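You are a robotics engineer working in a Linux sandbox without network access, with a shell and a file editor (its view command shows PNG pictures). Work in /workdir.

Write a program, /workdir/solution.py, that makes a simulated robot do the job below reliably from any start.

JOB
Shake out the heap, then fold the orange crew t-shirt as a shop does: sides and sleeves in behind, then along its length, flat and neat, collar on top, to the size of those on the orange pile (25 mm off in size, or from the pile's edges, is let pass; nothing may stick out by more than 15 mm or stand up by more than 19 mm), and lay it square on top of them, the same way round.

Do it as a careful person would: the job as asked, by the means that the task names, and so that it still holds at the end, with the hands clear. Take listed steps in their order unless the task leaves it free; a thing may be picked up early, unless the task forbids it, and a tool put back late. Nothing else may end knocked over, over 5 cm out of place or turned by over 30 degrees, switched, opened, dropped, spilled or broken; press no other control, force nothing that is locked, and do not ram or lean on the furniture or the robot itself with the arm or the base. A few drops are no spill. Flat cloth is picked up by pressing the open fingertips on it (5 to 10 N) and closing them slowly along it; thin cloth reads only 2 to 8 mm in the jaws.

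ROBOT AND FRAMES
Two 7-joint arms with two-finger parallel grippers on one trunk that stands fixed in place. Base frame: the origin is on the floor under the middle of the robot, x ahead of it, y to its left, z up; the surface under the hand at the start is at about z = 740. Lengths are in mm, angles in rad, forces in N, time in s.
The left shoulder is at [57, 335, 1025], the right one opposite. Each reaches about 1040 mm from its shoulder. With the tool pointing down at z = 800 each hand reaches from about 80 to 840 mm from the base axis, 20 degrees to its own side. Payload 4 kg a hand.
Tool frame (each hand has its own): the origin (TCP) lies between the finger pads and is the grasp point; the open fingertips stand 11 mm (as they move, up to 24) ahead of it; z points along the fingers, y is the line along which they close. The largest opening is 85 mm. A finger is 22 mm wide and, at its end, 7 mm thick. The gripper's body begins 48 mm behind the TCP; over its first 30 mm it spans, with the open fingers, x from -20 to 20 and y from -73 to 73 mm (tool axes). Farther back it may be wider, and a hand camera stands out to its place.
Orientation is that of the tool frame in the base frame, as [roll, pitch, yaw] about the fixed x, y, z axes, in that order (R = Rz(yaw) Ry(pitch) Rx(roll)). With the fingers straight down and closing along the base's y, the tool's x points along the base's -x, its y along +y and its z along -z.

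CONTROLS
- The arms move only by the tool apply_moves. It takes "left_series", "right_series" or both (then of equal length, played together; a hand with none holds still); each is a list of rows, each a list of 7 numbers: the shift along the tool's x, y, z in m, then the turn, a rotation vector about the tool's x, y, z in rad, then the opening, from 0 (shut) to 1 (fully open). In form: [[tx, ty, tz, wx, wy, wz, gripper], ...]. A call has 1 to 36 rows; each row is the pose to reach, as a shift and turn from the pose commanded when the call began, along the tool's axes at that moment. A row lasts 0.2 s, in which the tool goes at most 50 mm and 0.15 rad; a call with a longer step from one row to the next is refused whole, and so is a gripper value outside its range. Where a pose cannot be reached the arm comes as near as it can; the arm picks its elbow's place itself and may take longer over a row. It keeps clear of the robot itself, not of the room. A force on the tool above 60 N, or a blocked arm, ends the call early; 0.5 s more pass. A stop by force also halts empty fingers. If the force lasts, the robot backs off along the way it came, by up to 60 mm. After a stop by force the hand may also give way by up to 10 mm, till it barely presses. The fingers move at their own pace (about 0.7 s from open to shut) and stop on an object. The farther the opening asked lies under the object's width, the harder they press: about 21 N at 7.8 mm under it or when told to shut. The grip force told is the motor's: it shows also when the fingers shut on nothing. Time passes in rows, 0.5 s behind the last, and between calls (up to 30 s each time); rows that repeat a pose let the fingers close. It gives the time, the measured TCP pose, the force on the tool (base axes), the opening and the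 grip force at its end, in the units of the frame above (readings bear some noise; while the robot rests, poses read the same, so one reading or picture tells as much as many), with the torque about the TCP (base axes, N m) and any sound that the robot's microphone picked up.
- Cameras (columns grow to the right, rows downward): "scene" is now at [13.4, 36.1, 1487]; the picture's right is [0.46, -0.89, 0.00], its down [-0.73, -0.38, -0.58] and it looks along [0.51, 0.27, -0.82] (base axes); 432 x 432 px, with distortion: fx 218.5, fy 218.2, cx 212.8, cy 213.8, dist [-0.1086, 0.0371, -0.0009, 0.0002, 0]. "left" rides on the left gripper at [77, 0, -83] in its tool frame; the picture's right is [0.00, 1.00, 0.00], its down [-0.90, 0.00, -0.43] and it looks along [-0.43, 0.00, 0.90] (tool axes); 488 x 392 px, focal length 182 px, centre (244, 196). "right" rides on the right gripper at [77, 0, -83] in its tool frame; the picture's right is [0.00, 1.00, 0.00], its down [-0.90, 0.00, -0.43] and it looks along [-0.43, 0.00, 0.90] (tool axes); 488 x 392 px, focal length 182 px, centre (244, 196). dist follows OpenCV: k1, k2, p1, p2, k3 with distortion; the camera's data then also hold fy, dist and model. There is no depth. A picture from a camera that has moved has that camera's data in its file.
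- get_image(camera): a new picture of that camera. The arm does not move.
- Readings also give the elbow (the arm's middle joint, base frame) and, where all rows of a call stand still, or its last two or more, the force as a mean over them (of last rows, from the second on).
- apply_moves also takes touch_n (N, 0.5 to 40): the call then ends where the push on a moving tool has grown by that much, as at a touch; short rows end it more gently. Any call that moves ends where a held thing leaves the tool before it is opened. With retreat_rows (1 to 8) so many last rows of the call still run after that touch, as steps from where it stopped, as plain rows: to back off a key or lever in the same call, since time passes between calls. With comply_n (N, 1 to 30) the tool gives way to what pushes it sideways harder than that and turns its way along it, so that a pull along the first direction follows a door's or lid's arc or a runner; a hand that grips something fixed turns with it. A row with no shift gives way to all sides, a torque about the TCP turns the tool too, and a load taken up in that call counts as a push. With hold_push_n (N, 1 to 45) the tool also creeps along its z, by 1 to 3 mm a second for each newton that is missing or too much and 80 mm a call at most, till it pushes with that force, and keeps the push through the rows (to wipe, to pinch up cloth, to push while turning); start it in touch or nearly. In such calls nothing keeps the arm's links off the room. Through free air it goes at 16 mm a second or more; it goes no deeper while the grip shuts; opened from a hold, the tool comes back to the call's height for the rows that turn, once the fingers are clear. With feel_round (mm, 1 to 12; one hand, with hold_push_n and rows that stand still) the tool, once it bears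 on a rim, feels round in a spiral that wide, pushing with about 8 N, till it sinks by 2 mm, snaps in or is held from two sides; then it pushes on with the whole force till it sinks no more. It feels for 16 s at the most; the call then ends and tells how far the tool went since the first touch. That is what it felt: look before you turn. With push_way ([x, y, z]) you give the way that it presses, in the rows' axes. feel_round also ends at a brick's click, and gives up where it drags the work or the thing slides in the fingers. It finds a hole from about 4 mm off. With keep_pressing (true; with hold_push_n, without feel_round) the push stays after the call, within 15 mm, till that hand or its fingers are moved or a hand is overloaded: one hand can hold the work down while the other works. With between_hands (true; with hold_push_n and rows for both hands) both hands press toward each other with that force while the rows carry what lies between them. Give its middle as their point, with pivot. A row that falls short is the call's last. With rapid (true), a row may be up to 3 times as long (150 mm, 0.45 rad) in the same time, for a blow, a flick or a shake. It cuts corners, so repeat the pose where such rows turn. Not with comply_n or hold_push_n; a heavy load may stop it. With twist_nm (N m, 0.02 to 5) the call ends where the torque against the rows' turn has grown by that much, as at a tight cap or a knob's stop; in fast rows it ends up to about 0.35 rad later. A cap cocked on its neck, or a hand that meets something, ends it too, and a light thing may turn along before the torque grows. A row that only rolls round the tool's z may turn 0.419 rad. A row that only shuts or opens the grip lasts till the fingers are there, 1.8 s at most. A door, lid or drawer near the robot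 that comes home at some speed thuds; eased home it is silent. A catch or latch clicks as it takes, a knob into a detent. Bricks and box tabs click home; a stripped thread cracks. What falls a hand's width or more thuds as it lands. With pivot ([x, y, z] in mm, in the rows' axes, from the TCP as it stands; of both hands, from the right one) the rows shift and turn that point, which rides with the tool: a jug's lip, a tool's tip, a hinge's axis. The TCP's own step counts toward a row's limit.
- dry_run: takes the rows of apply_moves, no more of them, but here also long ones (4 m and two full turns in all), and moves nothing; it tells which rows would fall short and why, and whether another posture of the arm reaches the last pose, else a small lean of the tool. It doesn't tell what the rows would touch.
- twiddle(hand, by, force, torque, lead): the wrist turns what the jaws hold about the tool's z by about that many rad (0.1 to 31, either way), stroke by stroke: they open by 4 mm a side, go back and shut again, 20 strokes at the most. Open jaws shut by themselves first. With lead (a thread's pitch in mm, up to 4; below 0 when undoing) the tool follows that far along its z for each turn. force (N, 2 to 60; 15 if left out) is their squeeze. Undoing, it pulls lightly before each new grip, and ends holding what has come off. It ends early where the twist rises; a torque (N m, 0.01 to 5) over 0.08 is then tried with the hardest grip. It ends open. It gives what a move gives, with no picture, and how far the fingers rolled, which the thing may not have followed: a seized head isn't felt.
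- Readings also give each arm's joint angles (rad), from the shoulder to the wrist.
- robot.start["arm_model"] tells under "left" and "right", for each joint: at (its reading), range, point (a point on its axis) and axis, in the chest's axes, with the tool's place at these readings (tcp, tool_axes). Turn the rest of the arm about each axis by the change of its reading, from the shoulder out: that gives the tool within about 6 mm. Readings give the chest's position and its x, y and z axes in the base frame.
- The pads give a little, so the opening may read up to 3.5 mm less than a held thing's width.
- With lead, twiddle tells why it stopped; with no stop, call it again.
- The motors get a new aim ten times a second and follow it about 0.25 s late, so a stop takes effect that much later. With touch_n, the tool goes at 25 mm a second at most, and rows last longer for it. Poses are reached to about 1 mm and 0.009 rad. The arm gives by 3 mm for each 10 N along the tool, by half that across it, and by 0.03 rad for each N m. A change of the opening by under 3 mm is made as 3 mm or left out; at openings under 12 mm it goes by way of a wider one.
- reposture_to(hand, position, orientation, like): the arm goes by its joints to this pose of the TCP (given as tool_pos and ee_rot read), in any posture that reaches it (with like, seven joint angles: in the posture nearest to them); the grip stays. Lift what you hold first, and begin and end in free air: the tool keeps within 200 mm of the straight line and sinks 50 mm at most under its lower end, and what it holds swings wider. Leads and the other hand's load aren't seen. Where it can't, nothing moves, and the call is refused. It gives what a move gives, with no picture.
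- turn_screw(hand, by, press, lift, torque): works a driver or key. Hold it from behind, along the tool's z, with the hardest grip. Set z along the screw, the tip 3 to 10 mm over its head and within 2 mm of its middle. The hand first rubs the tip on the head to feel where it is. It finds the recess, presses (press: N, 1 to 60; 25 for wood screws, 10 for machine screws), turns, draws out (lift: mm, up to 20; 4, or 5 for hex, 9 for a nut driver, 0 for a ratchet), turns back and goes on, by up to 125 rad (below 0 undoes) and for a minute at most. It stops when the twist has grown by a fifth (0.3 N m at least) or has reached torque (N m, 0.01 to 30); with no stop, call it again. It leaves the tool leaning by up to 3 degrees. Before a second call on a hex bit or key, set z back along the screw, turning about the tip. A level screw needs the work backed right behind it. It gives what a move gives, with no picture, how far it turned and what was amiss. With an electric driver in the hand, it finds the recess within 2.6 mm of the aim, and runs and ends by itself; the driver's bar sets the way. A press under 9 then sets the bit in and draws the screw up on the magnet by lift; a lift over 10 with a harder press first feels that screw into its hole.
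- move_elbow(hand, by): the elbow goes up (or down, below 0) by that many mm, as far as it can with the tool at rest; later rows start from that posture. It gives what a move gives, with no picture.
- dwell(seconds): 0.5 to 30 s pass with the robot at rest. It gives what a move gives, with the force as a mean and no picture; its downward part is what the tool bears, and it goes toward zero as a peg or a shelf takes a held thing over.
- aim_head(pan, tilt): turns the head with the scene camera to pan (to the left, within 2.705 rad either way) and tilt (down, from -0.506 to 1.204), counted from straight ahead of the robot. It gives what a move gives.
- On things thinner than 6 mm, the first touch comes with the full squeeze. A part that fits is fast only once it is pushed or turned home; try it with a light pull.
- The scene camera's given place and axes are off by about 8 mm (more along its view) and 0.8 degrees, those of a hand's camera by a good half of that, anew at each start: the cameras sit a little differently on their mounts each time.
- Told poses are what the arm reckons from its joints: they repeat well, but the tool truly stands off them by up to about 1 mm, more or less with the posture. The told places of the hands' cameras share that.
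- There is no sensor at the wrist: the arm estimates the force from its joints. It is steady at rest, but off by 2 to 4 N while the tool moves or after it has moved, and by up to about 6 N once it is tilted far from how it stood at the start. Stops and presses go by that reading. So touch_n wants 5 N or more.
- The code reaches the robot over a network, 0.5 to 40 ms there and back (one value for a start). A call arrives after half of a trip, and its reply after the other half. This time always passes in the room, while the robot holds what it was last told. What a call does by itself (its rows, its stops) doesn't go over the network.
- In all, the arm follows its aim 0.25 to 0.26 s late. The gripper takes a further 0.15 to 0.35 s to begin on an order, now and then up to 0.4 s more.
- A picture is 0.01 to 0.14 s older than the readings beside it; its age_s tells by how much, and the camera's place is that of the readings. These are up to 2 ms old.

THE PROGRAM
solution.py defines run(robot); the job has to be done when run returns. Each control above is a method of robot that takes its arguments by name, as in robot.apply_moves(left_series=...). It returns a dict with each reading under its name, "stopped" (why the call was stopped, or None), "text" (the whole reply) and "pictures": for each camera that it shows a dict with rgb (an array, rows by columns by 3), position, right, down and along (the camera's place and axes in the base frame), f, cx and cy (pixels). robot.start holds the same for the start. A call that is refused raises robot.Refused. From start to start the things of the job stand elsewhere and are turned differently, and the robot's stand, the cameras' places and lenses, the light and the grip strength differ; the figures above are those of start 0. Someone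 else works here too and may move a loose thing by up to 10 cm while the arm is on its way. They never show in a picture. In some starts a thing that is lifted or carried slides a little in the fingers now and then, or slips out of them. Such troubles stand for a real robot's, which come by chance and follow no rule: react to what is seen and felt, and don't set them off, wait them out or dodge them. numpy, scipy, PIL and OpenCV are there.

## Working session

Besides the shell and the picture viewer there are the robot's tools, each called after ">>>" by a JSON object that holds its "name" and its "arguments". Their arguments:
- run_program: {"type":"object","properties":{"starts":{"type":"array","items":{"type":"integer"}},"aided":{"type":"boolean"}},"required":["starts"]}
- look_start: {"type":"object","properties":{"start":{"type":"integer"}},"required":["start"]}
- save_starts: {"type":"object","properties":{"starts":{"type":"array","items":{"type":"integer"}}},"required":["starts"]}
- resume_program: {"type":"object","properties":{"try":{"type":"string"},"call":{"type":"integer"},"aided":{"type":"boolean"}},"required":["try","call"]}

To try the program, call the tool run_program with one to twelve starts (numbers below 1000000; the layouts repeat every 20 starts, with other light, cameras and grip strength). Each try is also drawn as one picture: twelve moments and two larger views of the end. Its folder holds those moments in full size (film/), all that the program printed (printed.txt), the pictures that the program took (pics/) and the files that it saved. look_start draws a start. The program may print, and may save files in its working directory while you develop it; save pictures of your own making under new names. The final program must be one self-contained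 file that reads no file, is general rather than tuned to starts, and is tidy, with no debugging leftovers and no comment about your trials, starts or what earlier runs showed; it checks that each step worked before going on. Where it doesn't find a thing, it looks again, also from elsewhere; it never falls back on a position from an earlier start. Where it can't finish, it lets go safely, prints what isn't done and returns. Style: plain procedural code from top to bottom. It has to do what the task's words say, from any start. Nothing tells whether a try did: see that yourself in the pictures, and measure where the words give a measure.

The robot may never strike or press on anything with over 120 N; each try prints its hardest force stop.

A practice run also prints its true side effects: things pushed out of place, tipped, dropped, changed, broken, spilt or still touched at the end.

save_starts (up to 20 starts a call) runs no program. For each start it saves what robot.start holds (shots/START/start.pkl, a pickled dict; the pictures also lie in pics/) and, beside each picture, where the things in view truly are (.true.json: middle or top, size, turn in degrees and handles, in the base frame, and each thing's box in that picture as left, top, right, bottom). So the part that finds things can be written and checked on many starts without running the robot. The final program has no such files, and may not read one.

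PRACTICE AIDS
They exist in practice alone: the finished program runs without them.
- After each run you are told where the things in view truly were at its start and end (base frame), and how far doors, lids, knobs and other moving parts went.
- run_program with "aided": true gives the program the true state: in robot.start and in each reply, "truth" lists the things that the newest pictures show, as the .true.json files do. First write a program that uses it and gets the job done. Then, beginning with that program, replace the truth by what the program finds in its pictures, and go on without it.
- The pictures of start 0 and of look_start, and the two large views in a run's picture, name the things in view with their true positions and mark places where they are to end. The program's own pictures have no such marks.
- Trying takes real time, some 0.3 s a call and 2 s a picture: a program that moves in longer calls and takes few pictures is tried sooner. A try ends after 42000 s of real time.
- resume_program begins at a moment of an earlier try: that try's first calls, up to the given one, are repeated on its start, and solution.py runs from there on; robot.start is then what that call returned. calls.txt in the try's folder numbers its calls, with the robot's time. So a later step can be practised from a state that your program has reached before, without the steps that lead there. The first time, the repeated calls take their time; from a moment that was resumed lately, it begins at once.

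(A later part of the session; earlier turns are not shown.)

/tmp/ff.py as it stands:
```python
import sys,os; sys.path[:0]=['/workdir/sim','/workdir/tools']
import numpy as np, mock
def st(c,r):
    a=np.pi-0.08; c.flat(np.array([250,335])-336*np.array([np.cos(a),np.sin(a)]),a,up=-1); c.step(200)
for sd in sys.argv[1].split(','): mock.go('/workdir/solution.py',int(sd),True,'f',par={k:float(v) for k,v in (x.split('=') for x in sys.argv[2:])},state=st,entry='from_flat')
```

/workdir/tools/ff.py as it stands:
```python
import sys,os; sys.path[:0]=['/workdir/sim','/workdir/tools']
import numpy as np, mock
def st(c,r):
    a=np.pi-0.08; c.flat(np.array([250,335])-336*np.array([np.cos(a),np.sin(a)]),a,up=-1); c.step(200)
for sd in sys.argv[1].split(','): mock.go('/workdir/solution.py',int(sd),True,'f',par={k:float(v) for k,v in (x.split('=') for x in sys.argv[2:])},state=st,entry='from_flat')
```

```bash
cd /workdir && ls sim tools old local | head -100 && cat loc.sh lg.sh && wc -l sim/* && cat tools/ff.py
```

```text
local:
f_0
f_1
f_2
f_3
f_5
f_6
m_0
m_1
m_107
m_108
m_109
m_2
m_3
m_4
m_5
m_6
m_8

old:
b010

sim:
cloth.py
gen.py
heaps
jit.py
kern.py
kin.py
mock.py
pins.py

tools:
ff.py
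looks.py
sheet.py
sides.py
tops.py
vz.py
zoom.py
#!/bin/bash
# loc.sh seedsA seedsB args...
export OMP_NUM_THREADS=1 OPENBLAS_NUM_THREADS=1; cd /workdir; cp solution.py /tmp/sol_$$.py
A=$1; B=$2; shift 2
python3 sim/mock.py /tmp/sol_$$.py $A "$@" & python3 sim/mock.py /tmp/sol_$$.py $B "$@"; wait
#!/bin/bash
# lg.sh DIR [all]
if [ -n "$2" ]; then sed 's/ q\[[^]]*\]//g; s/ F\[0, 0, 0\]//g; s/ lag[0-3]\b//g' $1/log.txt | cut -c1-$2; else grep -v "   \. \|   pic" $1/log.txt | cut -c1-200; fi
grep -v "mock\] pin" $1/printed.txt | tail -12 | cut -c1-200
     84 sim/cloth.py
     44 sim/gen.py
      0 sim/heaps
    143 sim/jit.py
    155 sim/kern.py
     41 sim/kin.py
    220 sim/mock.py
     46 sim/pins.py
    733 totalwc: sim/heaps: Is a directory
```

```bash
cd /workdir && cut -c1-260 local/m_0/log.txt | head -100; nproc
```

```text
2.9   . begin<run 12 | l [524,470,1142] F[0, 0, 0] w85.0 lag2 q[-0.4, 0.1, -0.1, 1.5, 0.0, 1.1, -0.0] | r [443,-228,1162] F[0, 0, 0] w85.0 lag2 q[0.9, -0.1, 0.5, 1.7, 0.2, 1.2, -0.5] 
4.9   . find_pile<begin 2 | r [444,-230,1163] F[0, 0, 0] w85.0 lag0 q[0.9, -0.1, 0.5, 1.7, 0.2, 1.2, -0.5] 
4.9   pic right
4.9 pile {origin=[587,-196] angle=-0.03 size=[364,280] top=779}
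6.2   . look<shake_out 4 | l [358,380,1295] F[0, 0, 0] w85.0 lag1 q[-0.4, -0.2, -0.1, 1.3, -0.1, 1.7, 0.3] | r [372,36,1193] F[0, 0, 0] w85.0 lag1 q[1.2, 0.1, 0.3, 1.4, 0.1, 1.3, -0.2] 
6.2   pic left {centre=[470,250,768] top_z=841 own_corners=[[476,263,741],[557,326,754],[448,243,741],[562,388,741]] neck=[395,253,769]}
6.2   pic right
6.2 FIT {score=377 origin=[532,772] angle=2.69 ink=0.00 face=None area=61 neck=0.00 sh=[0.36,0.00] sl=[0.66,0.00] side=[0.00,0.00] hem=[0.00,0.00]}
7.5   . take_with<take_anywhere 4 | l [479,657,1152] F[0, 0, 0] w85.0 lag4 q[-0.6, 0.3, 0.2, 1.1, -0.1, 1.4, 0.1] | r [408,375,1002] F[0, 0, 0] w85.0 lag4 q[1.1, 0.7, 0.1, 1.2, -0.1, 0.5, 0.1] 
7.5 pinch {right=[408,379]} 50
9.4   . press_and_shut<pinch 7 | l [480,660,1150] F[0, 0, 0] w85.0 lag0 q[-0.6, 0.4, 0.2, 1.1, -0.1, 1.4, 0.1] | r [416,363,765] F[0, 0, 0] w50.0 lag2 q[0.4, 1.6, -1.1, 0.8, 0.1, 0.8, 1.6] 
10.7   . press_and_shut<pinch 3 | r [418,361,786] F[0, 0, 0] w3.0 lag1 q[0.4, 1.5, -1.1, 0.9, 0.0, 0.8, 1.5] 
13.0   . take_lowest_point<lay_from_far_ends 9 | l [520,640,1080] F[0, 0, 0] w85.0 lag0 q[-0.5, 0.5, 0.1, 1.1, -0.1, 1.4, 0.1] | r [450,255,1540] F[0, 0, 0] w3.0 lag5 q[0.9, 0.2, -0.1, 1.0, 0.1, 0.4, -0.1] 
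14.7   . shake<take_lowest_point 6 | r [450,255,1545] F[0, 0, 0] w3.0 lag0 q[0.9, 0.2, -0.1, 1.0, 0.1, 0.4, -0.1] 
14.7   pic scene {centre=[459,277,1135] top_z=1533 own_corners=[[496,298,764],[568,249,947],[471,344,931],[420,216,1399]] neck=[519,336,1309]}
14.7 hang right 740
17.6   . take_lowest_point<lay_from_far_ends 12 | l [476,212,1033] F[0, 0, 0] w85.0 lag1 q[-0.0, 0.1, -0.3, 1.9, 0.0, 0.7, -0.0] | r [833,84,1305] F[0, 0, 0] w3.0 lag1 q[0.5, 0.7, -0.0, 1.1, 0.0, -0.1, -0.0] 
17.6   pic left {centre=[796,120,915] top_z=1293 own_corners=[[652,268,754],[791,124,741],[762,235,741],[806,38,1159]] neck=[906,122,1065]}
17.6 trail 262 735
17.6 pinch {left=[656,266]} 50
19.3   . press_and_shut<pinch 6 | l [656,266,764] F[0, 0, 0] w50.0 lag2 q[0.0, 1.0, -0.2, 1.2, 0.2, 0.9, 0.2] 
20.6   . press_and_shut<pinch 3 | l [656,266,788] F[0, 0, 0] w3.0 lag1 q[0.0, 1.0, -0.2, 1.2, 0.2, 1.0, 0.2] 
23.1   . raise_between<lay_from_far_ends 10 | l [522,652,1438] F[0, 0, 0] w3.0 lag1 q[-0.7, -0.0, -0.1, 1.2, -0.0, 0.8, 0.6] | r [522,1.80,1438] F[0, 0, 0] w3.0 lag1 q[0.9, -0.0, 0.3, 1.2, 0.0, 0.8, -0.6] 
25.0   . raise_between<lay_from_far_ends 4 | l [522,686,1439] F[0, 0, 0] w3.0 lag0 q[-0.7, -0.0, -0.0, 1.2, -0.0, 0.7, 0.7] | r [521,-32,1440] F[0, 0, 0] w3.0 lag0 q[0.9, -0.1, 0.3, 1.2, 0.0, 0.8, -0.6] 
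25.0 span 650 720 720
27.5   . raise_between<lay_from_far_ends 10 | l [522,686,1439] F[0, 0, 0] w3.0 lag0 q[-0.7, -0.0, -0.0, 1.2, -0.0, 0.7, 0.7] | r [522,-32,1440] F[0, 0, 0] w3.0 lag0 q[0.9, -0.1, 0.3, 1.2, 0.0, 0.8, -0.6] 
27.5   pic scene {centre=[536,333,1280] top_z=1450 own_corners=[[540,700,1432],[477,460,1089],[567,421,1009],[548,134,1400]] neck=[536,85,1208]}
27.5 depth 414
29.8   . lay_down<lay_from_far_ends 9 | l [348,808,1211] F[0, 0, 0] w3.0 lag0 q[-0.9, 0.2, 0.1, 1.2, -0.1, 1.3, 1.2] | r [244,99,1212] F[0, 0, 0] w3.0 lag0 q[1.1, 0.2, -0.0, 1.2, 0.0, 1.5, -1.3] 
29.8 lay
29.8   pic scene {centre=[294,448,1046] top_z=1206 own_corners=[[355,817,1191],[277,580,858],[328,526,767],[246,245,1134]] neck=[237,203,975]}
32.9   . lay_down<lay_from_far_ends 13 | l [818,552,788] F[0, 0, 0] w3.0 lag2 q[-0.9, 1.4, -0.8, 0.9, -0.4, 0.7, 1.7] | r [429,-54,827] F[0, 0, 0] w3.0 lag2 q[0.7, 0.6, 0.1, 1.8, -0.1, 0.8, -1.2] 
33.6   . spread_out<lay_down 1 | l [819,552,767] F[0, 0, 0] w3.0 lag1 q[-0.9, 1.5, -0.8, 0.9, -0.4, 0.7, 1.7] 
35.1   . spread_out<lay_down 4 | l [820,551,861] F[0, 0, 0] w52.0 lag2 q[-0.9, 1.3, -0.8, 0.9, -0.4, 0.7, 1.6] 
37.0   . look<shake_out 7 | l [358,381,1294] F[0, 0, 0] w85.0 lag1 q[-1.1, -0.2, -0.5, 1.3, -0.3, 1.8, 0.5] 
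37.0   pic left {centre=[522,299,749] top_z=806 own_corners=[[835,545,742],[409,505,763],[350,531,741],[466,84,766]] neck=[307,141,741]}
37.0 FIT {score=829 origin=[946,325] angle=1.85 ink=0.00 face=None area=191 neck=0.91 sh=[0.66,0.87] sl=[0.00,0.66] side=[0.00,0.25] hem=[0.00,0.27]}
37.0 pinch {left=[467,397]} 40
39.3   . press_and_shut<pinch 9 | l [466,397,771] F[0, 0, 6] w40.0 lag3 q[-0.5, 0.8, -0.6, 2.0, 0.7, 0.6, -2.1] 
40.6   . press_and_shut<pinch 3 | l [467,397,792] F[0, 0, 0] w1.5 lag1 q[-0.6, 0.7, -0.6, 1.9, 0.6, 0.7, -2.0] 
45.1   . swing_over<open_flap 20 | l [954,118,782] F[0, 0, 14] w1.5 lag4 q[0.0, 1.4, -0.6, 0.9, 2.4, 0.3, -1.8] 
45.1 open
45.1   pic scene {centre=[804,78,766] top_z=817 own_corners=[[931,294,746],[954,91,765],[899,160,751],[512,-41,741]] neck=[644,55,760]}
45.8   . fold_right_side<fold_and_lay 1 | r [431,-55,841] F[0, 0, 0] w3.0 lag1 q[0.7, 0.6, 0.1, 1.8, -0.1, 0.8, -1.2] 
48.5   . swing_over<fold_right_side 11 | l [927,235,787] F[0, 0, 0] w1.5 lag0 q[-0.3, 1.4, -0.9, 1.2, 2.6, 0.4, -1.7] | r [392,77,790] F[0, 0, 0] w3.0 lag1 q[0.8, 0.8, -0.2, 1.5, 0.2, 0.8, -0.5] 
49.2   . spread_out<release 1 | l [927,235,776] F[0, 0, 14] w1.5 lag5 q[-0.3, 1.4, -0.9, 1.2, 2.6, 0.4, -1.7] | r [392,77,775] F[0, 0, 0] w3.0 lag1 q[0.8, 0.8, -0.2, 1.6, 0.2, 0.8, -0.5] 
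50.7   . spread_out<release 4 | l [927,235,870] F[0, 0, 0] w52.0 lag3 q[-0.3, 1.2, -0.8, 1.2, 2.3, 0.3, -1.5] | r [392,77,869] F[0, 0, 0] w52.0 lag2 q[0.8, 0.7, -0.2, 1.5, 0.2, 1.0, -0.5] 
52.6   . look<fold_and_lay 7 | l [358,380,1294] F[0, 0, 0] w85.0 lag1 q[-1.8, 0.4, -2.3, 1.3, 0.5, 1.8, -0.3] | r [372,36,1192] F[0, 0, 0] w85.0 lag1 q[0.7, 0.1, -0.3, 1.4, 0.1, 1.3, -0.3] 
52.6   pic left {centre=[804,157,768] top_z=825 own_corners=[[979,239,762],[869,138,790],[886,217,807],[514,155,747]] neck=[699,256,773]}
52.6   pic right
55.2 repose left [-0.23,-0.20,0.02,1.28,-0.09,1.71,0.23] [357,380,1295]
55.2 FIT {score=829 origin=[1021,285] angle=1.42 ink=0.00 face=None area=75 neck=0.00 sh=[0.00,0.00] sl=[0.01,0.00] side=[0.71,0.00] hem=[0.56,0.00]}
55.2 SETBACK the shirt has lost its shape
2
```

```bash
cd /workdir && cat sim/mock.py sim/kin.py
```

```text
import numpy as np, cv2, pickle, sys, os, time, json, copy
sys.path[:0]=['/workdir/sim','/workdir/tools']
from scipy.spatial.transform import Rotation as Rot
from PIL import Image
import cloth, kin, vz
from cloth import K, v4, BOX, BT, fingers, tipz
H=('left','right'); DT=0.025
class Refused(Exception): pass
def tube(a,b,r,n=8):
    d=(b-a)/np.linalg.norm(b-a); u=np.cross(d,[.3,.5,.81]); u/=np.linalg.norm(u); w=np.cross(d,u); t=np.arange(n)*2*np.pi/n
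    ring=np.cos(t)[:,None]*u+np.sin(t)[:,None]*w; m=7
    P=np.vstack([a-d*r+ring*r*.4]+[a+(b-a)*k/(m-3)+ring*r for k in range(m-2)]+[b+d*r+ring*r*.4])
    return P,np.array([[[j*n+i,j*n+(i+1)%n,j*n+n+i],[j*n+(i+1)%n,j*n+n+(i+1)%n,j*n+n+i]] for j in range(m-1) for i in range(n)]).reshape(-1,3)
def texture(g):
    T=np.ones((2,800,1000),np.float32); t=np.zeros((800,1000),np.uint8); cv2.putText(t,'GUTTER CREW',(408,int(800-g['neck'][1]+g.get('pr',215))),0,.85,255,4); T[0]-=t/255*.65
    for s,d in enumerate((g['fd'],g['bd'])):
        t=np.zeros((800,1000),np.uint8); cv2.ellipse(t,(500,int(800-g['neck'][1])),(int(g['neck'][0])+10,int(d)+10),0,0,180,255,22); T[s]-=t/255*.15; T[s,778:781]*=.7
    return T
class Robot:
    Refused=Refused
    def __init__(s,seed,out,aided=False,par=None,state=None):
        s.rng=r=np.random.default_rng(seed); s.out=out; os.makedirs(out+'/pics',exist_ok=True); s.aided=aided; s.n=0; s.t=0.; s.active=0.; s.frames=[]; s.minc={}; s.maxF=0
        st=pickle.load(open(f'/workdir/shots/{seed%20}/start.pkl','rb')); s.c=c=cloth.Cloth(par={**cloth.PAR,**(par or {})}); s.tex=texture(c.geo); s.slip=(par or {}).get('slip',0)
        s.head=list(st['head pan, tilt']); s.sc={k:v for k,v in st['pictures']['scene'].items() if k!='rgb'}; s.a={}
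        for h in H:
            q=np.array(st[h+'_joint angles']); p,R,_,_=kin.fk(h,q); pc=st['pictures'][h]; p0=np.array(st[h+'_tool_pos']); R0=Rot.from_euler('xyz',st[h+'_ee_rot']).as_matrix()
            s.a[h]=dict(q=q,p=p,R=R,cp=p.copy(),cR=R.copy(),f=[(p.copy(),R.copy())]*2,w=85.,g=85.,pin=None,F=np.zeros(3),sq=0.,stall=False,
                        mount=(R0.T@(pc['position']-p0),R0.T@np.stack([pc['right'],pc['down'],pc['along']],1)))
        s.err={k:(r.normal(0,e/1.7,3),Rot.from_rotvec(r.normal(0,np.radians(e/10)/1.7,3)).as_matrix()) for k,e in(('scene',8),('left',4.5),('right',4.5))}
        s.gain=r.uniform(.7,1.1)*r.uniform(.93,1.07,3)
        piles=[(588,-189,-91),(668,-250,-77),(656,-302,-75),(614,-313,-90),(578,-208,-86),(616,-203,-93),(514,-189,-105),(574,-299,-86),(650,-230,-82),(619,-314,-88),(545,-185,-103),(640,-280,-90),(746,-200,-100),(677,-324,-83),(570,-188,-100),(530,-201,-91),(555,-248,-102),(576,-252,-78),(549,-217,-83),(630,-250,-88)]
        x,y,a=piles[seed%20]; a=np.radians(a+90); s.pile=(np.array([x,y]),a); c.box[8:12]=[x/1000,y/1000,np.cos(a),np.sin(a)]
        s.quiet=0; s.sync(True)
        if isinstance(state,np.ndarray): c.x[:c.nc]=state; s.quiet=99
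        elif state is not None: state(c,r)
        else: s.heap(seed)
        s.start=s.reply(None,['scene','left','right']); s.start['arm_model']=st['arm_model']
    def heap(s,seed):
        c=s.c; f=f'/workdir/sim/heaps/{c.nc}_{seed%40}.npy'; r=np.random.default_rng(seed%40)
        if not os.path.exists(f):
            c.flat(np.array([600,330]),r.uniform(0,6.3),z=1450); i=r.integers(c.nc); c.x[:c.nc,:2]+=[.46,.25]-c.x[i,:2]; c.w[i]=0; c.par[5]=4; c.step(600); c.par[5]=c.P['damp']
            for k in range(140): c.v[i]=[.15*np.cos(k/9),.15*np.sin(k/9),-.19,0]; c.step(10)
            c.w[i]=c.w0[i]; c.step(600); c.x[:c.nc,:2]+=[.46,.25]-c.x[:c.nc,:2].mean(0); c.step(100); os.makedirs('/workdir/sim/heaps',exist_ok=True); np.save(f,c.x[:c.nc])
        c.x[:c.nc]=np.load(f); c.v[:]=0; s.quiet=99
        if seed<100:
            f=f[:-4]+'s.npy'
            if not os.path.exists(f):
                c.flat(np.array([600,330]),r.uniform(0,6.3),z=1560); i=c.keys[3]; c.x[:c.nc,:2]+=[.46,.25]-c.x[i,:2]; c.w[i]=0; c.par[5]=4; c.step(600); c.par[5]=c.P['damp']; d=np.array([0,1.])
                for k in range(140): c.v[i]=[.15*np.cos(k/9),.15*np.sin(k/9),-.18,0]; c.step(10)
                c.v[i,:3]=(np.r_[c.x[:c.nc,:2].mean(0)+d*.2,.76]-c.x[i,:3])/1.0; c.step(400); c.w[i]=c.w0[i]; c.step(400)
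                a=(-2.15 if seed%2 else 1.0)-np.arctan2(d[1],d[0]); Q=c.x[:c.nc,:2]-c.x[:c.nc,:2].mean(0); c.x[:c.nc,:2]=Q@np.array([[np.cos(a),np.sin(a)],[-np.sin(a),np.cos(a)]])+[.47,.25]; np.save(f,c.x[:c.nc])
            c.x[:c.nc]=np.load(f); c.v[:]=0
    def sync(s,jump=False):
        c=s.c; cap=[]
        for k,h in enumerate(H):
            a=s.a[h]; sl=slice(c.nc+32*k,c.nc+32*k+32); X=(fingers(a['w'])@a['R'].T+a['p'])/1000
            if a.get('ghost',-9)>s.t-DT*1.5:
                L=(c.x[:c.nc,:3]*1000-a['p'])@a['R']
                if a['w']<30 or((np.abs(L[:,0])<35)&(np.abs(L[:,1])<a['w']/2+35)&(L[:,2]<tipz(a['w'])+12)&(L[:,2]>-90)).any(): a['ghost']=max(a['ghost'],s.t+.05)
                c.x[sl,:3]=X+(2 if a['ghost']>s.t else 0); c.v[sl]=0
            elif jump: c.x[sl,:3]=X; c.v[sl]=0
            else: c.v[sl,:3]=(X-c.x[sl,:3])/DT
            if a['pin'] is not None and not jump: i,L=a['pin']; c.v[i,:3]=((L@a['R'].T+a['p'])/1000-c.x[i,:3])/DT
            for p,q,r in kin.caps(h,a['q'])[:5]: cap+=[[*(p/1000),r/1000],[*((q-p)/1000),0]]
        c.cap=np.array(cap); c.ncap=len(cap)//2
    def support(s,P):
        c=s.c; z=740.; d=P[:2]-s.pile[0]; a=s.pile[1]
        if abs(d@[np.cos(a),np.sin(a)])<186 and abs(d@[-np.sin(a),np.cos(a)])<143: z=779.
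        if P[0]<245 or P[1]>790: return 0.
        if P[2]>z+45: return z
        X=c.x[c.tr][:,:,:3]*1000-P; cr=X[:,:,0]*np.roll(X[:,:,1],1,1)-X[:,:,1]*np.roll(X[:,:,0],1,1); zz=X[:,:,2].mean(1)
        n=int((((cr>0).all(1)|(cr<0).all(1))&(zz<6)&(zz>z-P[2]-5)).sum()); th=c.par[1]*1000
        return z+(th*(.5+n*.8) if n else 0)
    def tick(s,aims):
        c=s.c; s.t+=DT
        for k,h in enumerate(H):
            a=s.a[h]; p,R=aims[h]
            for j in range(2):
                fp,fR=a['f'][j]; p=fp+(p-fp)*.19; R=fR@Rot.from_rotvec(Rot.from_matrix(fR.T@R).as_rotvec()*.19).as_matrix(); a['f']=[(p,R) if i==j else a['f'][i] for i in range(2)]
            if a['g']>a['w']+.5:
                a['w']=min(a['g'],a['w']+121*DT); a['stall']=False
                if a['pin'] is not None: c.w[a['pin'][0]]=c.w0[0]; a['pin']=None; a['ghost']=s.t+.9
            elif a['g']<a['w']-.1 and not a['stall']:
                if a['sq']<2.5 or a['w']>40: a['w']=max(a['g'],a['w']-(121 if a['w']>25 else 60)*DT)
                if a['w']<=40 and(a['sq']>=2.5 or a['w']<3): a['stall']=True; s.pin(h)
            if a['pin'] is not None and s.slip and s.rng.random()<s.slip*DT: c.w[a['pin'][0]]=c.w0[0]; a['pin']=None; a['ghost']=s.t+.2; a['w']=14.; a['g0']=a['g']; a['g']=14.; a['ts']=s.t; print('  [mock] slip',h)
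            if 'ts' in a and s.t>a['ts']+1: a.pop('ts'); a['g']=min(a['g'],a['g0']); a['stall']=False
            a['F']=np.zeros(3)
            if p[2]<850:
                t=tipz(a['w']); tips=np.array([[x,sy*(a['w']/2+y),t] for sy in(-1,1) for x,y in((-11,0),(11,0),(-11,7),(11,7))])@R.T+p
                pen=max(s.support(T)-T[2] for T in(tips[np.argmin(tips[:4,2])],tips[4+np.argmin(tips[4:,2])]))
                if pen>0: p=p+[0,0,pen]; a['F'][2]=pen*3.3; s.maxF=max(s.maxF,pen*3.3)
            if np.abs(p-a['p']).max()>.02 or np.abs(R-a['R']).max()>1e-4:
                q=kin.ik(h,a['q'],p,R,4); d=q-a['q']; a['q']=a['q']+d*min(1,2.5*DT/(np.abs(d).max()+1e-9)); a['p'],a['R'],_,_=kin.fk(h,a['q'])
        s.T=0.
        if all(s.a[h]['pin'] is not None for h in H):
            i,j=(s.a[h]['pin'][0] for h in H); d=lambda Q:np.linalg.norm(Q[i][:,None]-Q[j][None],axis=2); s.T=max(0,.3*((d(c.x[:,:3])*1000-d(c.uv[:,:2])).max()+20))
        X=c.x[:c.nc,:3]*1000; near=min(np.linalg.norm(X-s.a[h]['p'],axis=1).min() for h in H)<90
        if near or s.quiet<12:
            s.sync(); c.out[:]=0; c.step(10); s.active+=DT; s.quiet=s.quiet+1 if np.quantile(np.abs(c.v[:c.nc]).max(1),.98)<.008 and not near else 0
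            for k,h in enumerate(H): y=s.a[h]['R'][:,1]; s.a[h]['sq']=min(-c.out[2*k,:3]@y,c.out[2*k+1,:3]@y)/50/2.5e-7
        else: s.sync(True)
        if round(s.t/DT)%8==0:
            for k,v in kin.clearance(s.a['left']['q'],s.a['right']['q']).items():
                if v<s.minc.get(k,(1e9,))[0]: s.minc[k]=(round(v),round(s.t,1))
        if round(s.t/DT)%20==0: s.frames.append((s.t,(c.x[:c.nc,:3]*1000).astype(np.float32),{h:(s.a[h]['q'].copy(),s.a[h]['w']) for h in H}))
    def pin(s,h):
        c=s.c; a=s.a[h]; L=(c.x[:c.nc,:3]*1000-a['p'])@a['R']; t=tipz(a['w']); e=c.ed[:c.ne]; ids=[]
        for u in np.linspace(0,1,7):
            Q=L[e[:,0]]*(1-u)+L[e[:,1]]*u; ok=(np.abs(Q[:,0])<11)&(np.abs(Q[:,1])<a['w']/2+3)&(Q[:,2]<t-1)&(Q[:,2]>t-38); ids+=list(e[ok,int(u>.5)])
        T=a['p']+a['R']@[-11*np.sign(a['R'][2,0])*min(1,abs(a['R'][2,0])*3),0,t]; X=c.x[:c.nc,:3]*1000; d=np.linalg.norm((X-T)*[1,1,.4],axis=1)
        for sd in(1,-1):
            m=np.where(c.uv[:,2]*sd>=0,d,99)
            if m.min()<21: ids+=list(np.where(m<max(m.min()+3,14))[0])
        i=np.array([k for k in np.unique(ids) if c.w[k]>0],int)
        if len(i): a['pin']=(i,L[i]); c.w[i]=0
        print('  [mock] pin',h,'w %.1f'%a['w'],c.uv[i].round().astype(int).tolist()[:14] if len(i)<15 else (len(i),c.uv[i].min(0).round(),c.uv[i].max(0).round()))
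    def aims(s): return {h:(s.a[h]['cp'],s.a[h]['cR']) for h in H}
    def wait(s,T):
        for _ in range(int(round(T/DT))): s.tick(s.aims())
    def apply_moves(s,left_series=None,right_series=None,rapid=False,touch_n=None,hold_push_n=None,push_way=None,keep_pressing=False):
        ser={h:np.array(x,float) for h,x in zip(H,(left_series,right_series)) if x is not None}; n=len(next(iter(ser.values()))); k=3 if rapid else 1; stop=None; rows={}
        for h,x in ser.items():
            R=Rot.from_rotvec(np.vstack([np.zeros(3),x[:,3:6]])); d=np.diff(np.vstack([np.zeros(3),x[:,:3]]),axis=0); dr=(R[:-1].inv()*R[1:]).as_rotvec(); an=np.linalg.norm(dr,axis=1)
            roll=(np.abs(dr[:,:2]).max(1)<1e-3)&(an<.419)&(np.linalg.norm(d,axis=1)<1e-4)
            if len(x)!=n or not 1<=n<=36 or np.linalg.norm(d,axis=1).max()>.05*k+1e-6 or ((an>.15*k+1e-6)&~roll).any() or x[:,6].min()<0 or x[:,6].max()>1 or(rapid and hold_push_n): raise Refused(f'bad rows {h} {len(x)} {np.linalg.norm(d,axis=1).max()} {an.max()}')
            a=s.a[h]; rows[h]=[(a['cp']+a['cR']@r[:3]*1000,a['cR']@Rot.from_rotvec(r[3:6]).as_matrix(),r[6]*85) for r in x]
        off={h:np.zeros(3) for h in ser}; F0={h:s.a[h]['F'][2] for h in ser}; way={h:s.a[h]['cR']@np.array(push_way if push_way is not None else[0,0,1.]) for h in ser}
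        for i in range(n):
            fr={h:(s.a[h]['cp']-off[h],s.a[h]['cR']) for h in ser}; dist=max(np.linalg.norm(rows[h][i][0]-fr[h][0]) for h in ser); ang=max(np.abs(rows[h][i][1]-fr[h][1]).max() for h in ser)
            grip=any(abs(rows[h][i][2]-s.a[h]['g'])>1 for h in ser)and dist<.1 and ang<1e-3; m=int(max(.2,dist/25 if touch_n else 0)/DT+.5); j=0
            for h in ser:
                if 'ts' not in s.a[h]: s.a[h]['g']=rows[h][i][2]
            while j<m or(grip and j<72 and(j<14 or any(abs(s.a[h]['w']-s.a[h]['g'])>.6 and not s.a[h]['stall'] for h in ser))):
                j+=1; t=min(1,j/m)
                for h in ser:
                    a=s.a[h]
                    if hold_push_n:
                        e=hold_push_n-a['F'][2]; v=max(16,2*e) if a['F'][2]==0 else 2*e
                        if a['g']<a['w']-.6 and not a['stall']: v=min(v,0)*3
                        off[h]=off[h]+way[h]*v*DT
                    a['cp']=fr[h][0]+(rows[h][i][0]-fr[h][0])*t+off[h]; a['cR']=fr[h][1]@Rot.from_rotvec(Rot.from_matrix(fr[h][1].T@rows[h][i][1]).as_rotvec()*t).as_matrix()
                s.tick(s.aims())
                if (touch_n and s.T>touch_n) or any(s.a[h]['F'][2]-F0[h]>(touch_n or 60) for h in ser): stop='touch' if touch_n else 'force'; break
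            if stop:
                for h in ser: s.a[h]['cp']=s.a[h]['p']-[0,0,2.*(s.a[h]['F'][2]>0)]
                break
        s.wait(.5)
        for h in ser:
            a=s.a[h]; e=np.linalg.norm(a['cp']-a['p']); er=Rot.from_matrix(a['cR'].T@a['R']).magnitude()
            if (e>6 and a['F'][2]==0) or er>.05: print('  [mock] SHORT',h,round(e),round(er,2),a['cp'].round(),a['q'].round(2)); a['cp'],a['cR']=a['p'].copy(),a['R'].copy()
        return s.reply(stop)
    def reposture_to(s,hand,position,orientation,like=None):
        a=s.a[hand]; R=Rot.from_euler('xyz',orientation).as_matrix(); q=kin.ik(hand,np.array(like,float),np.array(position,float),R,60); q0=a['q'].copy(); n=int((.5+np.abs(q-q0).max()/1.5)/DT)
        if np.linalg.norm(kin.fk(hand,q)[0]-position)>3: raise Refused('no posture')
        for k in range(1,n+1):
            a['q']=q0+(q-q0)*(1-np.cos(np.pi*k/n))/2; a['p'],a['R'],_,_=kin.fk(hand,a['q']); a['cp'],a['cR']=a['p'].copy(),a['R'].copy(); a['f']=[(a['p'].copy(),a['R'].copy())]*2; s.tick(s.aims())
        s.wait(.5); return s.reply(None)
    def dwell(s,seconds): s.wait(seconds); return s.reply(None)
    def aim_head(s,pan,tilt): d=max(abs(pan-s.head[0]),abs(tilt-s.head[1])); s.head=[pan,tilt]; s.wait(.6+d*1.5); return s.reply(None)
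    def get_image(s,camera): return s.reply(None,[camera])
    def camera(s,cam):
        if cam=='scene':
            p,t=s.head; f=np.array([np.cos(p),np.sin(p),0]); r=np.array([np.sin(p),-np.cos(p),0]); al=f*np.cos(t)-np.array([0,0,np.sin(t)]); dn=np.cross(al,r)
            return {**s.sc,'position':np.array([-56.5,0,1555.7])+al*101.4-dn*24.7,'right':r,'down':dn,'along':al}
        a=s.a[cam]; A=a['R']@a['mount'][1]; return dict(position=a['p']+a['R']@a['mount'][0],right=A[:,0],down=A[:,1],along=A[:,2],f=181.7,cx=244.,cy=196.)
    def render(s,p,W,Hh,X=None,arms=None):
        c=s.c; X=c.x[:c.nc,:3]*1000 if X is None else X; arms=arms or{h:(s.a[h]['q'],s.a[h]['w']) for h in H}
        u,v=np.meshgrid(np.arange(W),np.arange(Hh)); x=(u-p['cx'])/p['f']; y=(v-p['cy'])/p.get('fy',p['f'])
        if p.get('dist') is not None: q=cv2.undistortPoints(np.stack([x,y],-1).reshape(-1,1,2),np.eye(3),np.array(p['dist'])).reshape(Hh,W,2); x,y=q[...,0],q[...,1]
        D=p['along']+x[...,None]*p['right']+y[...,None]*p['down']; o=p['position']; t=(740-o[2])/np.minimum(D[...,2],-1e-6); P=o+D*t[...,None]
        tab=(t>0)&(P[...,0]>245)&(P[...,0]<1040)&(P[...,1]<790); zb=np.where(tab,t+1,1e9).ravel(); img=np.where(tab[...,None],[135,140,142],np.where((P[...,0]>1040)[...,None],[175,172,172],[105,98,95])).astype(np.float32).reshape(-1,3)
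        ob=np.zeros((W*Hh,4)); ib=np.full(W*Hh,-1,np.int32); parts=[]
        def draw(V,T,at,id0):
            z=(V-o)@p['along']; uv=vz.project(p,V); bad=(z<12)|(np.linalg.norm(V-o,axis=1)>z*(2.2 if 'dist' in p else 9)); K.raster(v4(np.c_[np.nan_to_num(uv),np.where(bad,-1,z)]),at,np.ascontiguousarray(T,np.int32),len(T),W,Hh,zb,ob,ib,id0)
        N=np.cross(X[c.tr[:,1]]-X[c.tr[:,0]],X[c.tr[:,2]]-X[c.tr[:,0]]); N/=np.linalg.norm(N,axis=1)[:,None]+1e-9; sg=np.sign(((o-X[c.tr[:,0]])*N).sum(1)); lit=(N*sg[:,None])@np.array([-.3,.2,.93])
        draw(X,c.tr,v4(np.concatenate([c.uv[c.tr][:,:,:2],np.repeat((.72+.28*lit)[:,None,None],3,1),np.repeat(((c.side+0.)+(sg<0)*2)[:,None,None],3,1)],2).reshape(-1,4)),0)
        a=s.pile[1]; f=np.array([np.cos(a),np.sin(a)]); r=np.array([f[1],-f[0]]); g=c.geo; L=g['neck'][1]
        for z in (745,755,765,772,779):
            U=np.array([[0,L-186],[-143,L-372],[143,L-372],[143,L-25],[85,L],[0,L-15],[-85,L],[-143,L-25]],float); T=np.array([[0,i,i%7+1] for i in range(1,8)]); sh=0 if z>760 else 16
            draw(np.c_[s.pile[0]+U[:,:1]*r*.95+((U[:,1:]-L+186+sh)*.925-9)*f,np.full(8,z)],T,v4(np.c_[U[T.ravel()],np.full(21,1 if z==779 else .6)]),0)
        for h in H:
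            q,w=arms[h]; tp,R,_,_=kin.fk(h,q); cp=kin.caps(h,q); F=fingers(w)
            for k in range(4): draw(F[8*k:8*k+8]@R.T+tp,BT,np.zeros((36,4)),100000)
            for sy in(-1,1): draw((BOX*[26,sy*22,45]+[-13,sy*(w/4+22),-95])@R.T+tp,BT,np.zeros((36,4)),100000)
            draw((BOX*[52,76,95]+[-26,-38,-150])@R.T+tp,BT,np.zeros((36,4)),100000)
            for k,(a_,b_,r_) in enumerate(cp[:5]):
                if k==3 or(k in(2,4) and np.linalg.norm(cp[4][0]-o)<70): continue
                V,T=tube(a_,b_,r_); draw(V,T,np.zeros((len(T)*3,4)),200000)
        m=(ib>=0)&(ib<100000); q=ob[m]; sd=np.round(q[:,3]).astype(int); tx=np.where(sd<2,s.tex[sd%2,np.clip(800-q[:,1],0,799).astype(int),np.clip(q[:,0]+500,0,999).astype(int)],.75)
        img[m]=np.where((tx<.5)[:,None],q[:,2:3]*[85,62,52],(q[:,2]*tx)[:,None]*[195,108,55]); img[(ib>=100000)]=28; img[ib>=200000]=170
        return np.clip(cv2.GaussianBlur(img.reshape(Hh,W,3),(0,0),.6)*s.gain+s.rng.normal(0,2,(Hh,W,3)),0,255).astype(np.uint8)
    def reply(s,stop,cams=()):
        s.n+=1; r={'stopped':stop,'text':'','clock':round(s.t,1),'pictures':{},'head pan, tilt':list(s.head)}
        for h in H:
            a=s.a[h]; r.update({h+'_tool_pos':a['p'].round(1).tolist(),h+'_ee_rot':Rot.from_matrix(a['R']).as_euler('xyz').round(3).tolist(),h+'_wrist_force':a['F'].round(1).tolist(),h+'_gripper_width':round(a['w'] if a['pin'] is not None or not a['stall'] else 0.,1),h+'_grasp_force':21. if a['stall'] else 0.,h+'_joint angles':a['q'].round(3).tolist(),h+'_elbow':kin.fk(h,a['q'])[2][3].round(1).tolist()})
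        for cam in cams:
            p=s.camera(cam); dp,dR=s.err[cam]; A=np.stack([p['right'],p['down'],p['along']],1); B=A@dR; tr={**p,'position':p['position']+A@dp,'right':B[:,0],'down':B[:,1],'along':B[:,2]}
            p['rgb']=s.render(tr,*((432,432) if cam=='scene' else(488,392))); r['pictures'][cam]=p; f=f'{s.out}/pics/{s.n-1:03d}_{cam}'
            Image.fromarray(p['rgb']).save(f+'.png',compress_level=1); json.dump({k:np.asarray(v).tolist() for k,v in p.items() if k!='rgb'},open(f+'.json','w')); np.save(f+'.npy',(s.c.x[:s.c.nc,:3]*1000).astype(np.float32))
        if s.aided:
            X=s.c.x[:s.c.nc,:3]*1000; k=X[s.c.keys].round().tolist(); r['truth']=[dict(name='orange crew t-shirt',centre=X.mean(0).round().tolist(),top_z=round(X[:,2].max()),own_corners=k[:4],neck=k[4]),dict(name='folded crew t-shirt',centre=[*s.pile[0],769],yaw=np.degrees(s.pile[1])-90,size=[286,372,20])]
        return r
    def film(s,t0=0,t1=1e9,n=24,name='film',cols=6):
        fr=[f for f in s.frames if t0<=f[0]<=t1]; fr=[fr[i] for i in np.linspace(0,len(fr)-1,n).round().astype(int)]; ims=[]
        o=np.array([1750,700,1750.]); al=np.array([480,150,1080])-o; al/=np.linalg.norm(al); r=np.cross(al,[0,0,1]); r/=np.linalg.norm(r)
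        for t,X,arms in fr:
            im=s.render(dict(position=o,right=r,down=np.cross(al,r),along=al,f=300,cx=140,cy=140),280,280,X,arms); cv2.putText(im,'%.1f'%t,(2,12),0,.45,(255,255,0)); ims.append(im)
        Image.fromarray(np.vstack([np.hstack(ims[i:i+cols]) for i in range(0,n,cols)])).save(f'{s.out}/{name}.png')
def go(prog,seed,aided=False,tag='m',par=None,state=None,entry='run'):
    import shutil, traceback, contextlib
    out=f'/workdir/local/{tag}_{seed}'; shutil.rmtree(out,ignore_errors=True); r=Robot(seed,out,aided,par,state); os.chdir(out); g={'__name__':'sol'}; t=time.time()
    with open('printed.txt','w',buffering=1) as f, contextlib.redirect_stdout(f):
        try: exec(compile(open(prog).read(),prog,'exec'),g); g[entry](r)
        except Exception: traceback.print_exc(file=f)
        r.wait(.5); print('END t=%.0f active=%.0f real=%.0f maxF=%.0f'%(r.t,r.active,time.time()-t,r.maxF),r.minc)
    r.film(); pickle.dump(r.frames,open('frames.pkl','wb')); np.save('end.npy',r.c.x[:r.c.nc]); return r
if __name__=='__main__':
    a=sys.argv; kw=dict(x.split('=') for x in a[3:]); par={k:float(kw.pop(k)) for k in list(kw) if k in cloth.PAR or k=='slip'}
    for sd in a[2].split(','): go(os.path.abspath(a[1]) if a[1][0]=='/' else '/workdir/'+a[1],int(sd),par=par,**kw)
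import numpy as np, pickle
from scipy.spatial.transform import Rotation as Rot
M=pickle.load(open('/workdir/shots/0/start.pkl','rb'))['arm_model']; CH=np.array([0,0,1024.8])
A={h:{k:np.array(M[h][k],float) for k in M[h]} for h in M}
def rv(a,t):
    K=np.array([[0,-a[2],a[1]],[a[2],0,-a[0]],[-a[1],a[0],0]]); return np.eye(3)+np.sin(t)*K+(1-np.cos(t))*K@K
for h in A:
    A[h]['axis']/=np.linalg.norm(A[h]['axis'],axis=1)[:,None]; A[h]['R']=Rot.from_matrix(A[h]['tool_axes'].T).as_matrix()
def fk(h,q):
    m=A[h]; R=np.eye(3); t=CH.copy(); P=[]; X=[]
    for i in range(7):
        P.append(R@m['point'][i]+t); X.append(R@m['axis'][i]); r=rv(m['axis'][i],q[i]-m['at'][i]); t=t+R@(m['point'][i]-r@m['point'][i]); R=R@r
    return R@m['tcp']+t,R@m['R'],np.array(P),np.array(X)
def ik(h,q,p,R,it=12):
    q=q.copy(); lo,hi=A[h]['range'].T
    for k in range(it):
        tp,tR,P,X=fk(h,q); e=np.r_[(p-tp)/300,Rot.from_matrix(R@tR.T).as_rotvec()]
        if np.abs(e).max()<3e-4 and k: break
        J=np.vstack([np.cross(X,tp-P).T/300,X.T]); w=np.ones(7)
        u=(q-(lo+hi)/2)/((hi-lo)/2); g=-0.02*u**7*(k==0); g[3]=0
        for _ in range(3):
            Jw=J*w; Ji=Jw.T@np.linalg.inv(Jw@Jw.T+1e-3*np.eye(6)); dq=w*(Ji@e+g-Ji@(Jw@g))
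            bad=((q+dq>hi)|(q+dq<lo))&(w>0)&((q>hi-1e-6)|(q<lo+1e-6))
            if not bad.any(): break
            w[bad]=0
        q=np.clip(q+dq*min(1,0.3/(np.abs(dq).max()+1e-9)),lo,hi)
    return q
def caps(h,q):
    p,R,P,X=fk(h,q); z=R[:,2]; c=p+R@[65,0,-110.]
    return [(P[1],P[3],50.),(P[3],P[5],45.),(P[5],p-150*z,45.),(p-150*z,p-90*z,40.),(c-30*R[:,1],c+30*R[:,1],24.),(p-60*z-45*R[:,1],p-60*z+45*R[:,1],20.),(p-50*z,p+10*z,14.)]
def segd(a,b,c,d):
    t=np.linspace(0,1,15)[:,None]; P=a+t*(b-a); u=d-c; s=np.clip((P-c)@u/(u@u),0,1)[:,None]
    return np.linalg.norm(P-c-s*u,axis=1).min()
def clearance(ql,qr):
    L,R=caps('left',ql),caps('right',qr); o={}
    o['arms']=min(segd(a,b,c,d)-r-s for a,b,r in L for c,d,s in R)
    o['mast']=min(segd(a,b,np.array([-40,0,850.]),np.array([-20,0,1500.]))-r-60 for a,b,r in L+R)
    o['table']=min([min(a[2],b[2])-r-740 for K in (L,R) for a,b,r in K[1:6]])
    o['wall']=min([1045-max(a[0],b[0])-r for a,b,r in L+R])
    o['self']=min(segd(K[0][0],K[0][1],a,b)-r-50 for K in (L,R) for a,b,r in K[2:])
    return o
```

```bash
cd /workdir && cat sim/cloth.py | head -90; cat tools/ff.py
```

```text
import numpy as np, cv2, os
from scipy.spatial import Delaunay
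import jit
K=jit.build(os.path.dirname(os.path.abspath(__file__))+'/kern.py')
GEO=dict(hem=(255,0),pit=(255,415),cuff=(298,392),tip=(365,500),sh=(210,620),neck=(75,672),fd=85,bd=22)
PAR=dict(h=24.,B=8e-6,rho=0.2,th=0.0024,mu_c=0.5,mu_t=0.5,mu_g=1.5,damp=1.2,air=0.25,bd=0.02,comp=0.01,sq=0)
def seg(a,b,h):
    a,b=np.array(a,float),np.array(b,float); n=max(1,int(round(np.linalg.norm(b-a)/h))); return [a+(b-a)*k/n for k in range(n)]
def mesh(g,h,sq=0):
    m=lambda p:(-p[0],p[1]); pts=[]; tris=[]; side=[]; idx={}
    for s,dep in ((0,g['fd']),(1,g['bd'])):
        B=[]; nx,ny=g['neck']; na=int(round((np.pi*(nx+dep)/2+20)/h/2))*2
        arc=[np.array([nx*np.cos(t),ny-dep*np.sin(t)]) for t in np.linspace(0,np.pi,na+1)[:-1]]
        R=[g[k] for k in('hem','pit','cuff','tip','sh','neck')]; Lf=[m(p) for p in R[::-1]]
        for i in range(5): B+=[(p,i!=2 or k==0) for k,p in enumerate(seg(R[i],R[i+1],h))]
        B+=[(p,k==0) for k,p in enumerate(arc)]
        for i in range(5): B+=[(p,i!=2 or k==0) for k,p in enumerate(seg(Lf[i],Lf[i+1],h))]
        B+=[(p,k==0) for k,p in enumerate(seg(Lf[-1],R[0],h))]
        poly=np.array([p for p,_ in B],np.float32); P=list(B)
        hx=510/round(510/h); hy=415/round(415/h)
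        for j,y in enumerate(np.arange(hy,900,hy) if sq else np.arange(h*.866,900,h*.866)):
            for x in (np.arange(-30,30)*hx-255%hx*0+(round(510/h)%2)*hx/2 if sq else np.arange(-30,30)*h+(j%2)*h/2):
                if cv2.pointPolygonTest(poly,(float(x),float(y)),True)>.55*h: P.append((np.array([x,y]),False))
        ids=[]
        for p,sh in P:
            k=(round(p[0],2),round(p[1],2),-1 if sh else s)
            if k not in idx: idx[k]=len(pts); pts.append([p[0],p[1],0 if sh else 1-2*s])
            ids.append(idx[k])
        Q=np.array([p for p,_ in P])
        Qd=Q+(np.c_[np.cos(np.pi*Q[:,1]/hy)*np.cos(np.pi*(Q[:,0]+255)/hx)*0+np.cos(np.pi*Q[:,1]/hy)*.01,0*Q[:,0]] if sq else 0)
        for t in Delaunay(Qd).simplices:
            c=Q[t].mean(0)
            if cv2.pointPolygonTest(poly,(float(c[0]),float(c[1])),True)>1 and abs(np.linalg.det(Q[t[1:]]-Q[t[0]]))>5: tris.append([ids[k] for k in (t if s==0 else t[::-1])]); side.append(s)
    tris=np.array(tris); side=np.array(side); pts=np.array(pts)
    _,keep=np.unique(np.sort(tris,1),axis=0,return_index=True)
    return pts,tris[np.sort(keep)].astype(np.int32),side[np.sort(keep)]
BOX=np.array([[x,y,z] for x in(0,1) for y in(0,1) for z in(0,1)],float)
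BT=np.array([[0,1,3],[0,3,2],[4,6,7],[4,7,5],[0,4,5],[0,5,1],[2,3,7],[2,7,6],[0,2,6],[0,6,4],[1,5,7],[1,7,3]])
def tipz(w): return 11+57*(np.sqrt(1-(0.652-(85-w)/114)**2)-0.758)*13/13.5
def fingers(w):
    t=tipz(w); o=[]
    for s in(-1,1):
        o.append(BOX*[22,s*7,38]+[-11,s*w/2,t-38]); b=BOX*[24,s*16,40]+[-12,s*(w/2+3),t-78]; o.append(b)
    return np.vstack(o)
def v4(a): a=np.asarray(a,float); return np.ascontiguousarray(np.concatenate([a,np.zeros(a.shape[:-1]+(4-a.shape[-1],))],-1))
def edges(tr): return np.unique(np.sort(np.vstack([tr[:,[0,1]],tr[:,[1,2]],tr[:,[0,2]]]),1),axis=0)
class Cloth:
    def __init__(s,geo=GEO,par=PAR):
        s.geo,s.P=geo,par; s.uv,s.tr,s.side=mesh(geo,par['h'],par['sq']); s.nc=nc=len(s.uv); s.n=n=nc+64; U=s.uv[:,:2]/1000
        gt=np.vstack([BT+nc+8*k for k in range(8)]); s.alltr=np.vstack([s.tr,gt]).astype(np.int32)
        e=edges(s.tr); s.ne=len(e); s.el=np.linalg.norm(U[e[:,0]]-U[e[:,1]],axis=1); s.ed=np.vstack([e,edges(gt)]).astype(np.int32)
        a,b=U[s.tr[:,1]]-U[s.tr[:,0]],U[s.tr[:,2]]-U[s.tr[:,0]]; ar=np.abs(a[:,0]*b[:,1]-a[:,1]*b[:,0])/2
        s.w0=np.r_[np.full(nc,nc/(ar.sum()*par['rho'])),np.zeros(64)]; s.w=s.w0.copy(); adj={}
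        for k,t in enumerate(s.tr):
            for i in range(3): adj.setdefault(tuple(sorted((t[i],t[(i+1)%3]))),[]).append((k,t[(i+2)%3]))
        bi=[];bw=[]; cot=lambda a,b:a@b/abs(a[0]*b[1]-a[1]*b[0])
        for (i,j),l in adj.items():
            for p in range(len(l)):
              for q in range(p):
                if s.side[l[p][0]]!=s.side[l[q][0]]: continue
                c,d=l[p][1],l[q][1]; e0=U[j]-U[i]; c1,c2,c3,c4=cot(e0,U[c]-U[i]),cot(e0,U[d]-U[i]),cot(-e0,U[c]-U[j]),cot(-e0,U[d]-U[j])
                k=np.array([c3+c4,c1+c2,-c1-c3,-c2-c4])*np.sqrt(par['B']/(ar[l[p][0]]+ar[l[q][0]])); mx=np.abs(k).max(); lim=np.sqrt(par['B']/(.866*(par['h']/1000)**2))*2
                bi.append([i,j,c,d]); bw.append(k*min(1,lim/mx))
        s.bi=np.array(bi,np.int32); s.bw=np.array(bw); s.x=np.zeros((n,4)); s.v=np.zeros((n,4)); s.xp=s.x.copy(); s.fo=s.x.copy(); s.x[nc:,:3]=3+np.random.rand(64,3)*.01
        s.grp=np.r_[np.zeros(nc),np.repeat(np.arange(4),16)].astype(np.int32); s.out=np.zeros((8,4))
        s.par=np.array([5e-4,par['th'],par['mu_c'],par['mu_t'],par['mu_g'],par['damp'],.74,par['comp'],1e-4]); s.cap=np.zeros((2,4)); s.ncap=0
        s.box=np.array([[.6425,-.21,1,0,.3975,1.,.74,.0],[9,9,1,0,.186,.143,.779,.7],[0.03,0,1,0,.125,.48,.85,.80]]).ravel()
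        s.lo=np.zeros((len(s.ed),4)); s.hi=s.lo.copy(); s.st=np.zeros(16385,np.int32); s.it=np.zeros(600000,np.int32)
        s.ci=np.zeros((60000,4),np.int32); s.cw=np.zeros((60000,4)); s.cn=s.cw.copy(); s.hk=np.zeros(2*262144); s.hn=np.zeros((262144,4)); s.tick=5; s.m=0
        near=lambda p,sd=0:int(np.argmin(np.linalg.norm(s.uv-[p[0],p[1],sd],axis=1))); g=geo
        s.keys=[near((-g['hem'][0],0)),near(g['hem']),near((-g['tip'][0],g['tip'][1])),near(g['tip']),near((0,g['neck'][1]-g['bd']),-1)]
    def flat(s,c,yaw,up=1,z=745):
        u=s.uv[:,:2]-[0,s.geo['neck'][1]/2]; f=np.array([np.cos(yaw),np.sin(yaw)]); r=np.array([f[1],-f[0]])*up
        s.x[:s.nc,:2]=(c+u[:,:1]*r+u[:,1:]*f)/1000; s.x[:s.nc,2]=(z+up*s.uv[:,2]*1.5)/1000; s.v[:]=0
    def step(s,k=1):
        T=0.004; th=s.par[1]
        for _ in range(k):
            s.tick+=1
            K.grid(s.x,s.v,s.alltr,3,len(s.alltr),th+.001,T,s.lo,s.hi,s.st,s.it)
            m=K.vf(s.x,s.v,s.w,s.n,s.nc,s.alltr,th,T,s.lo,s.hi,s.st,s.it,s.ci,s.cw,s.cn,s.hk,s.hn,s.tick)
            K.grid(s.x,s.v,s.ed,2,len(s.ed),th/2+.0004,T,s.lo,s.hi,s.st,s.it)
            s.m=m=K.ee(m,s.x,s.v,s.w,s.nc,s.ed,th,T,s.lo,s.hi,s.st,s.it,s.ci,s.cw,s.cn,s.hk,s.hn,s.tick)
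            K.forces(s.x,s.v,s.fo,s.nc,s.bi,s.bw,len(s.bi),s.P['bd']*.1,s.tr,len(s.tr),s.P['air'])
            for j in range(5): K.sub(s.x,s.v,s.xp,s.w,s.fo,s.n,s.nc,s.ed,s.el,s.ne,m,s.ci,s.cw,s.cn,s.par,s.cap,s.ncap,s.box,s.grp,s.out)
import sys,os; sys.path[:0]=['/workdir/sim','/workdir/tools']
import numpy as np, mock
def st(c,r):
    a=np.pi-0.08; c.flat(np.array([250,335])-336*np.array([np.cos(a),np.sin(a)]),a,up=-1); c.step(200)
for sd in sys.argv[1].split(','): mock.go('/workdir/solution.py',int(sd),True,'f',par={k:float(v) for k,v in (x.split('=') for x in sys.argv[2:])},state=st,entry='from_flat')
```

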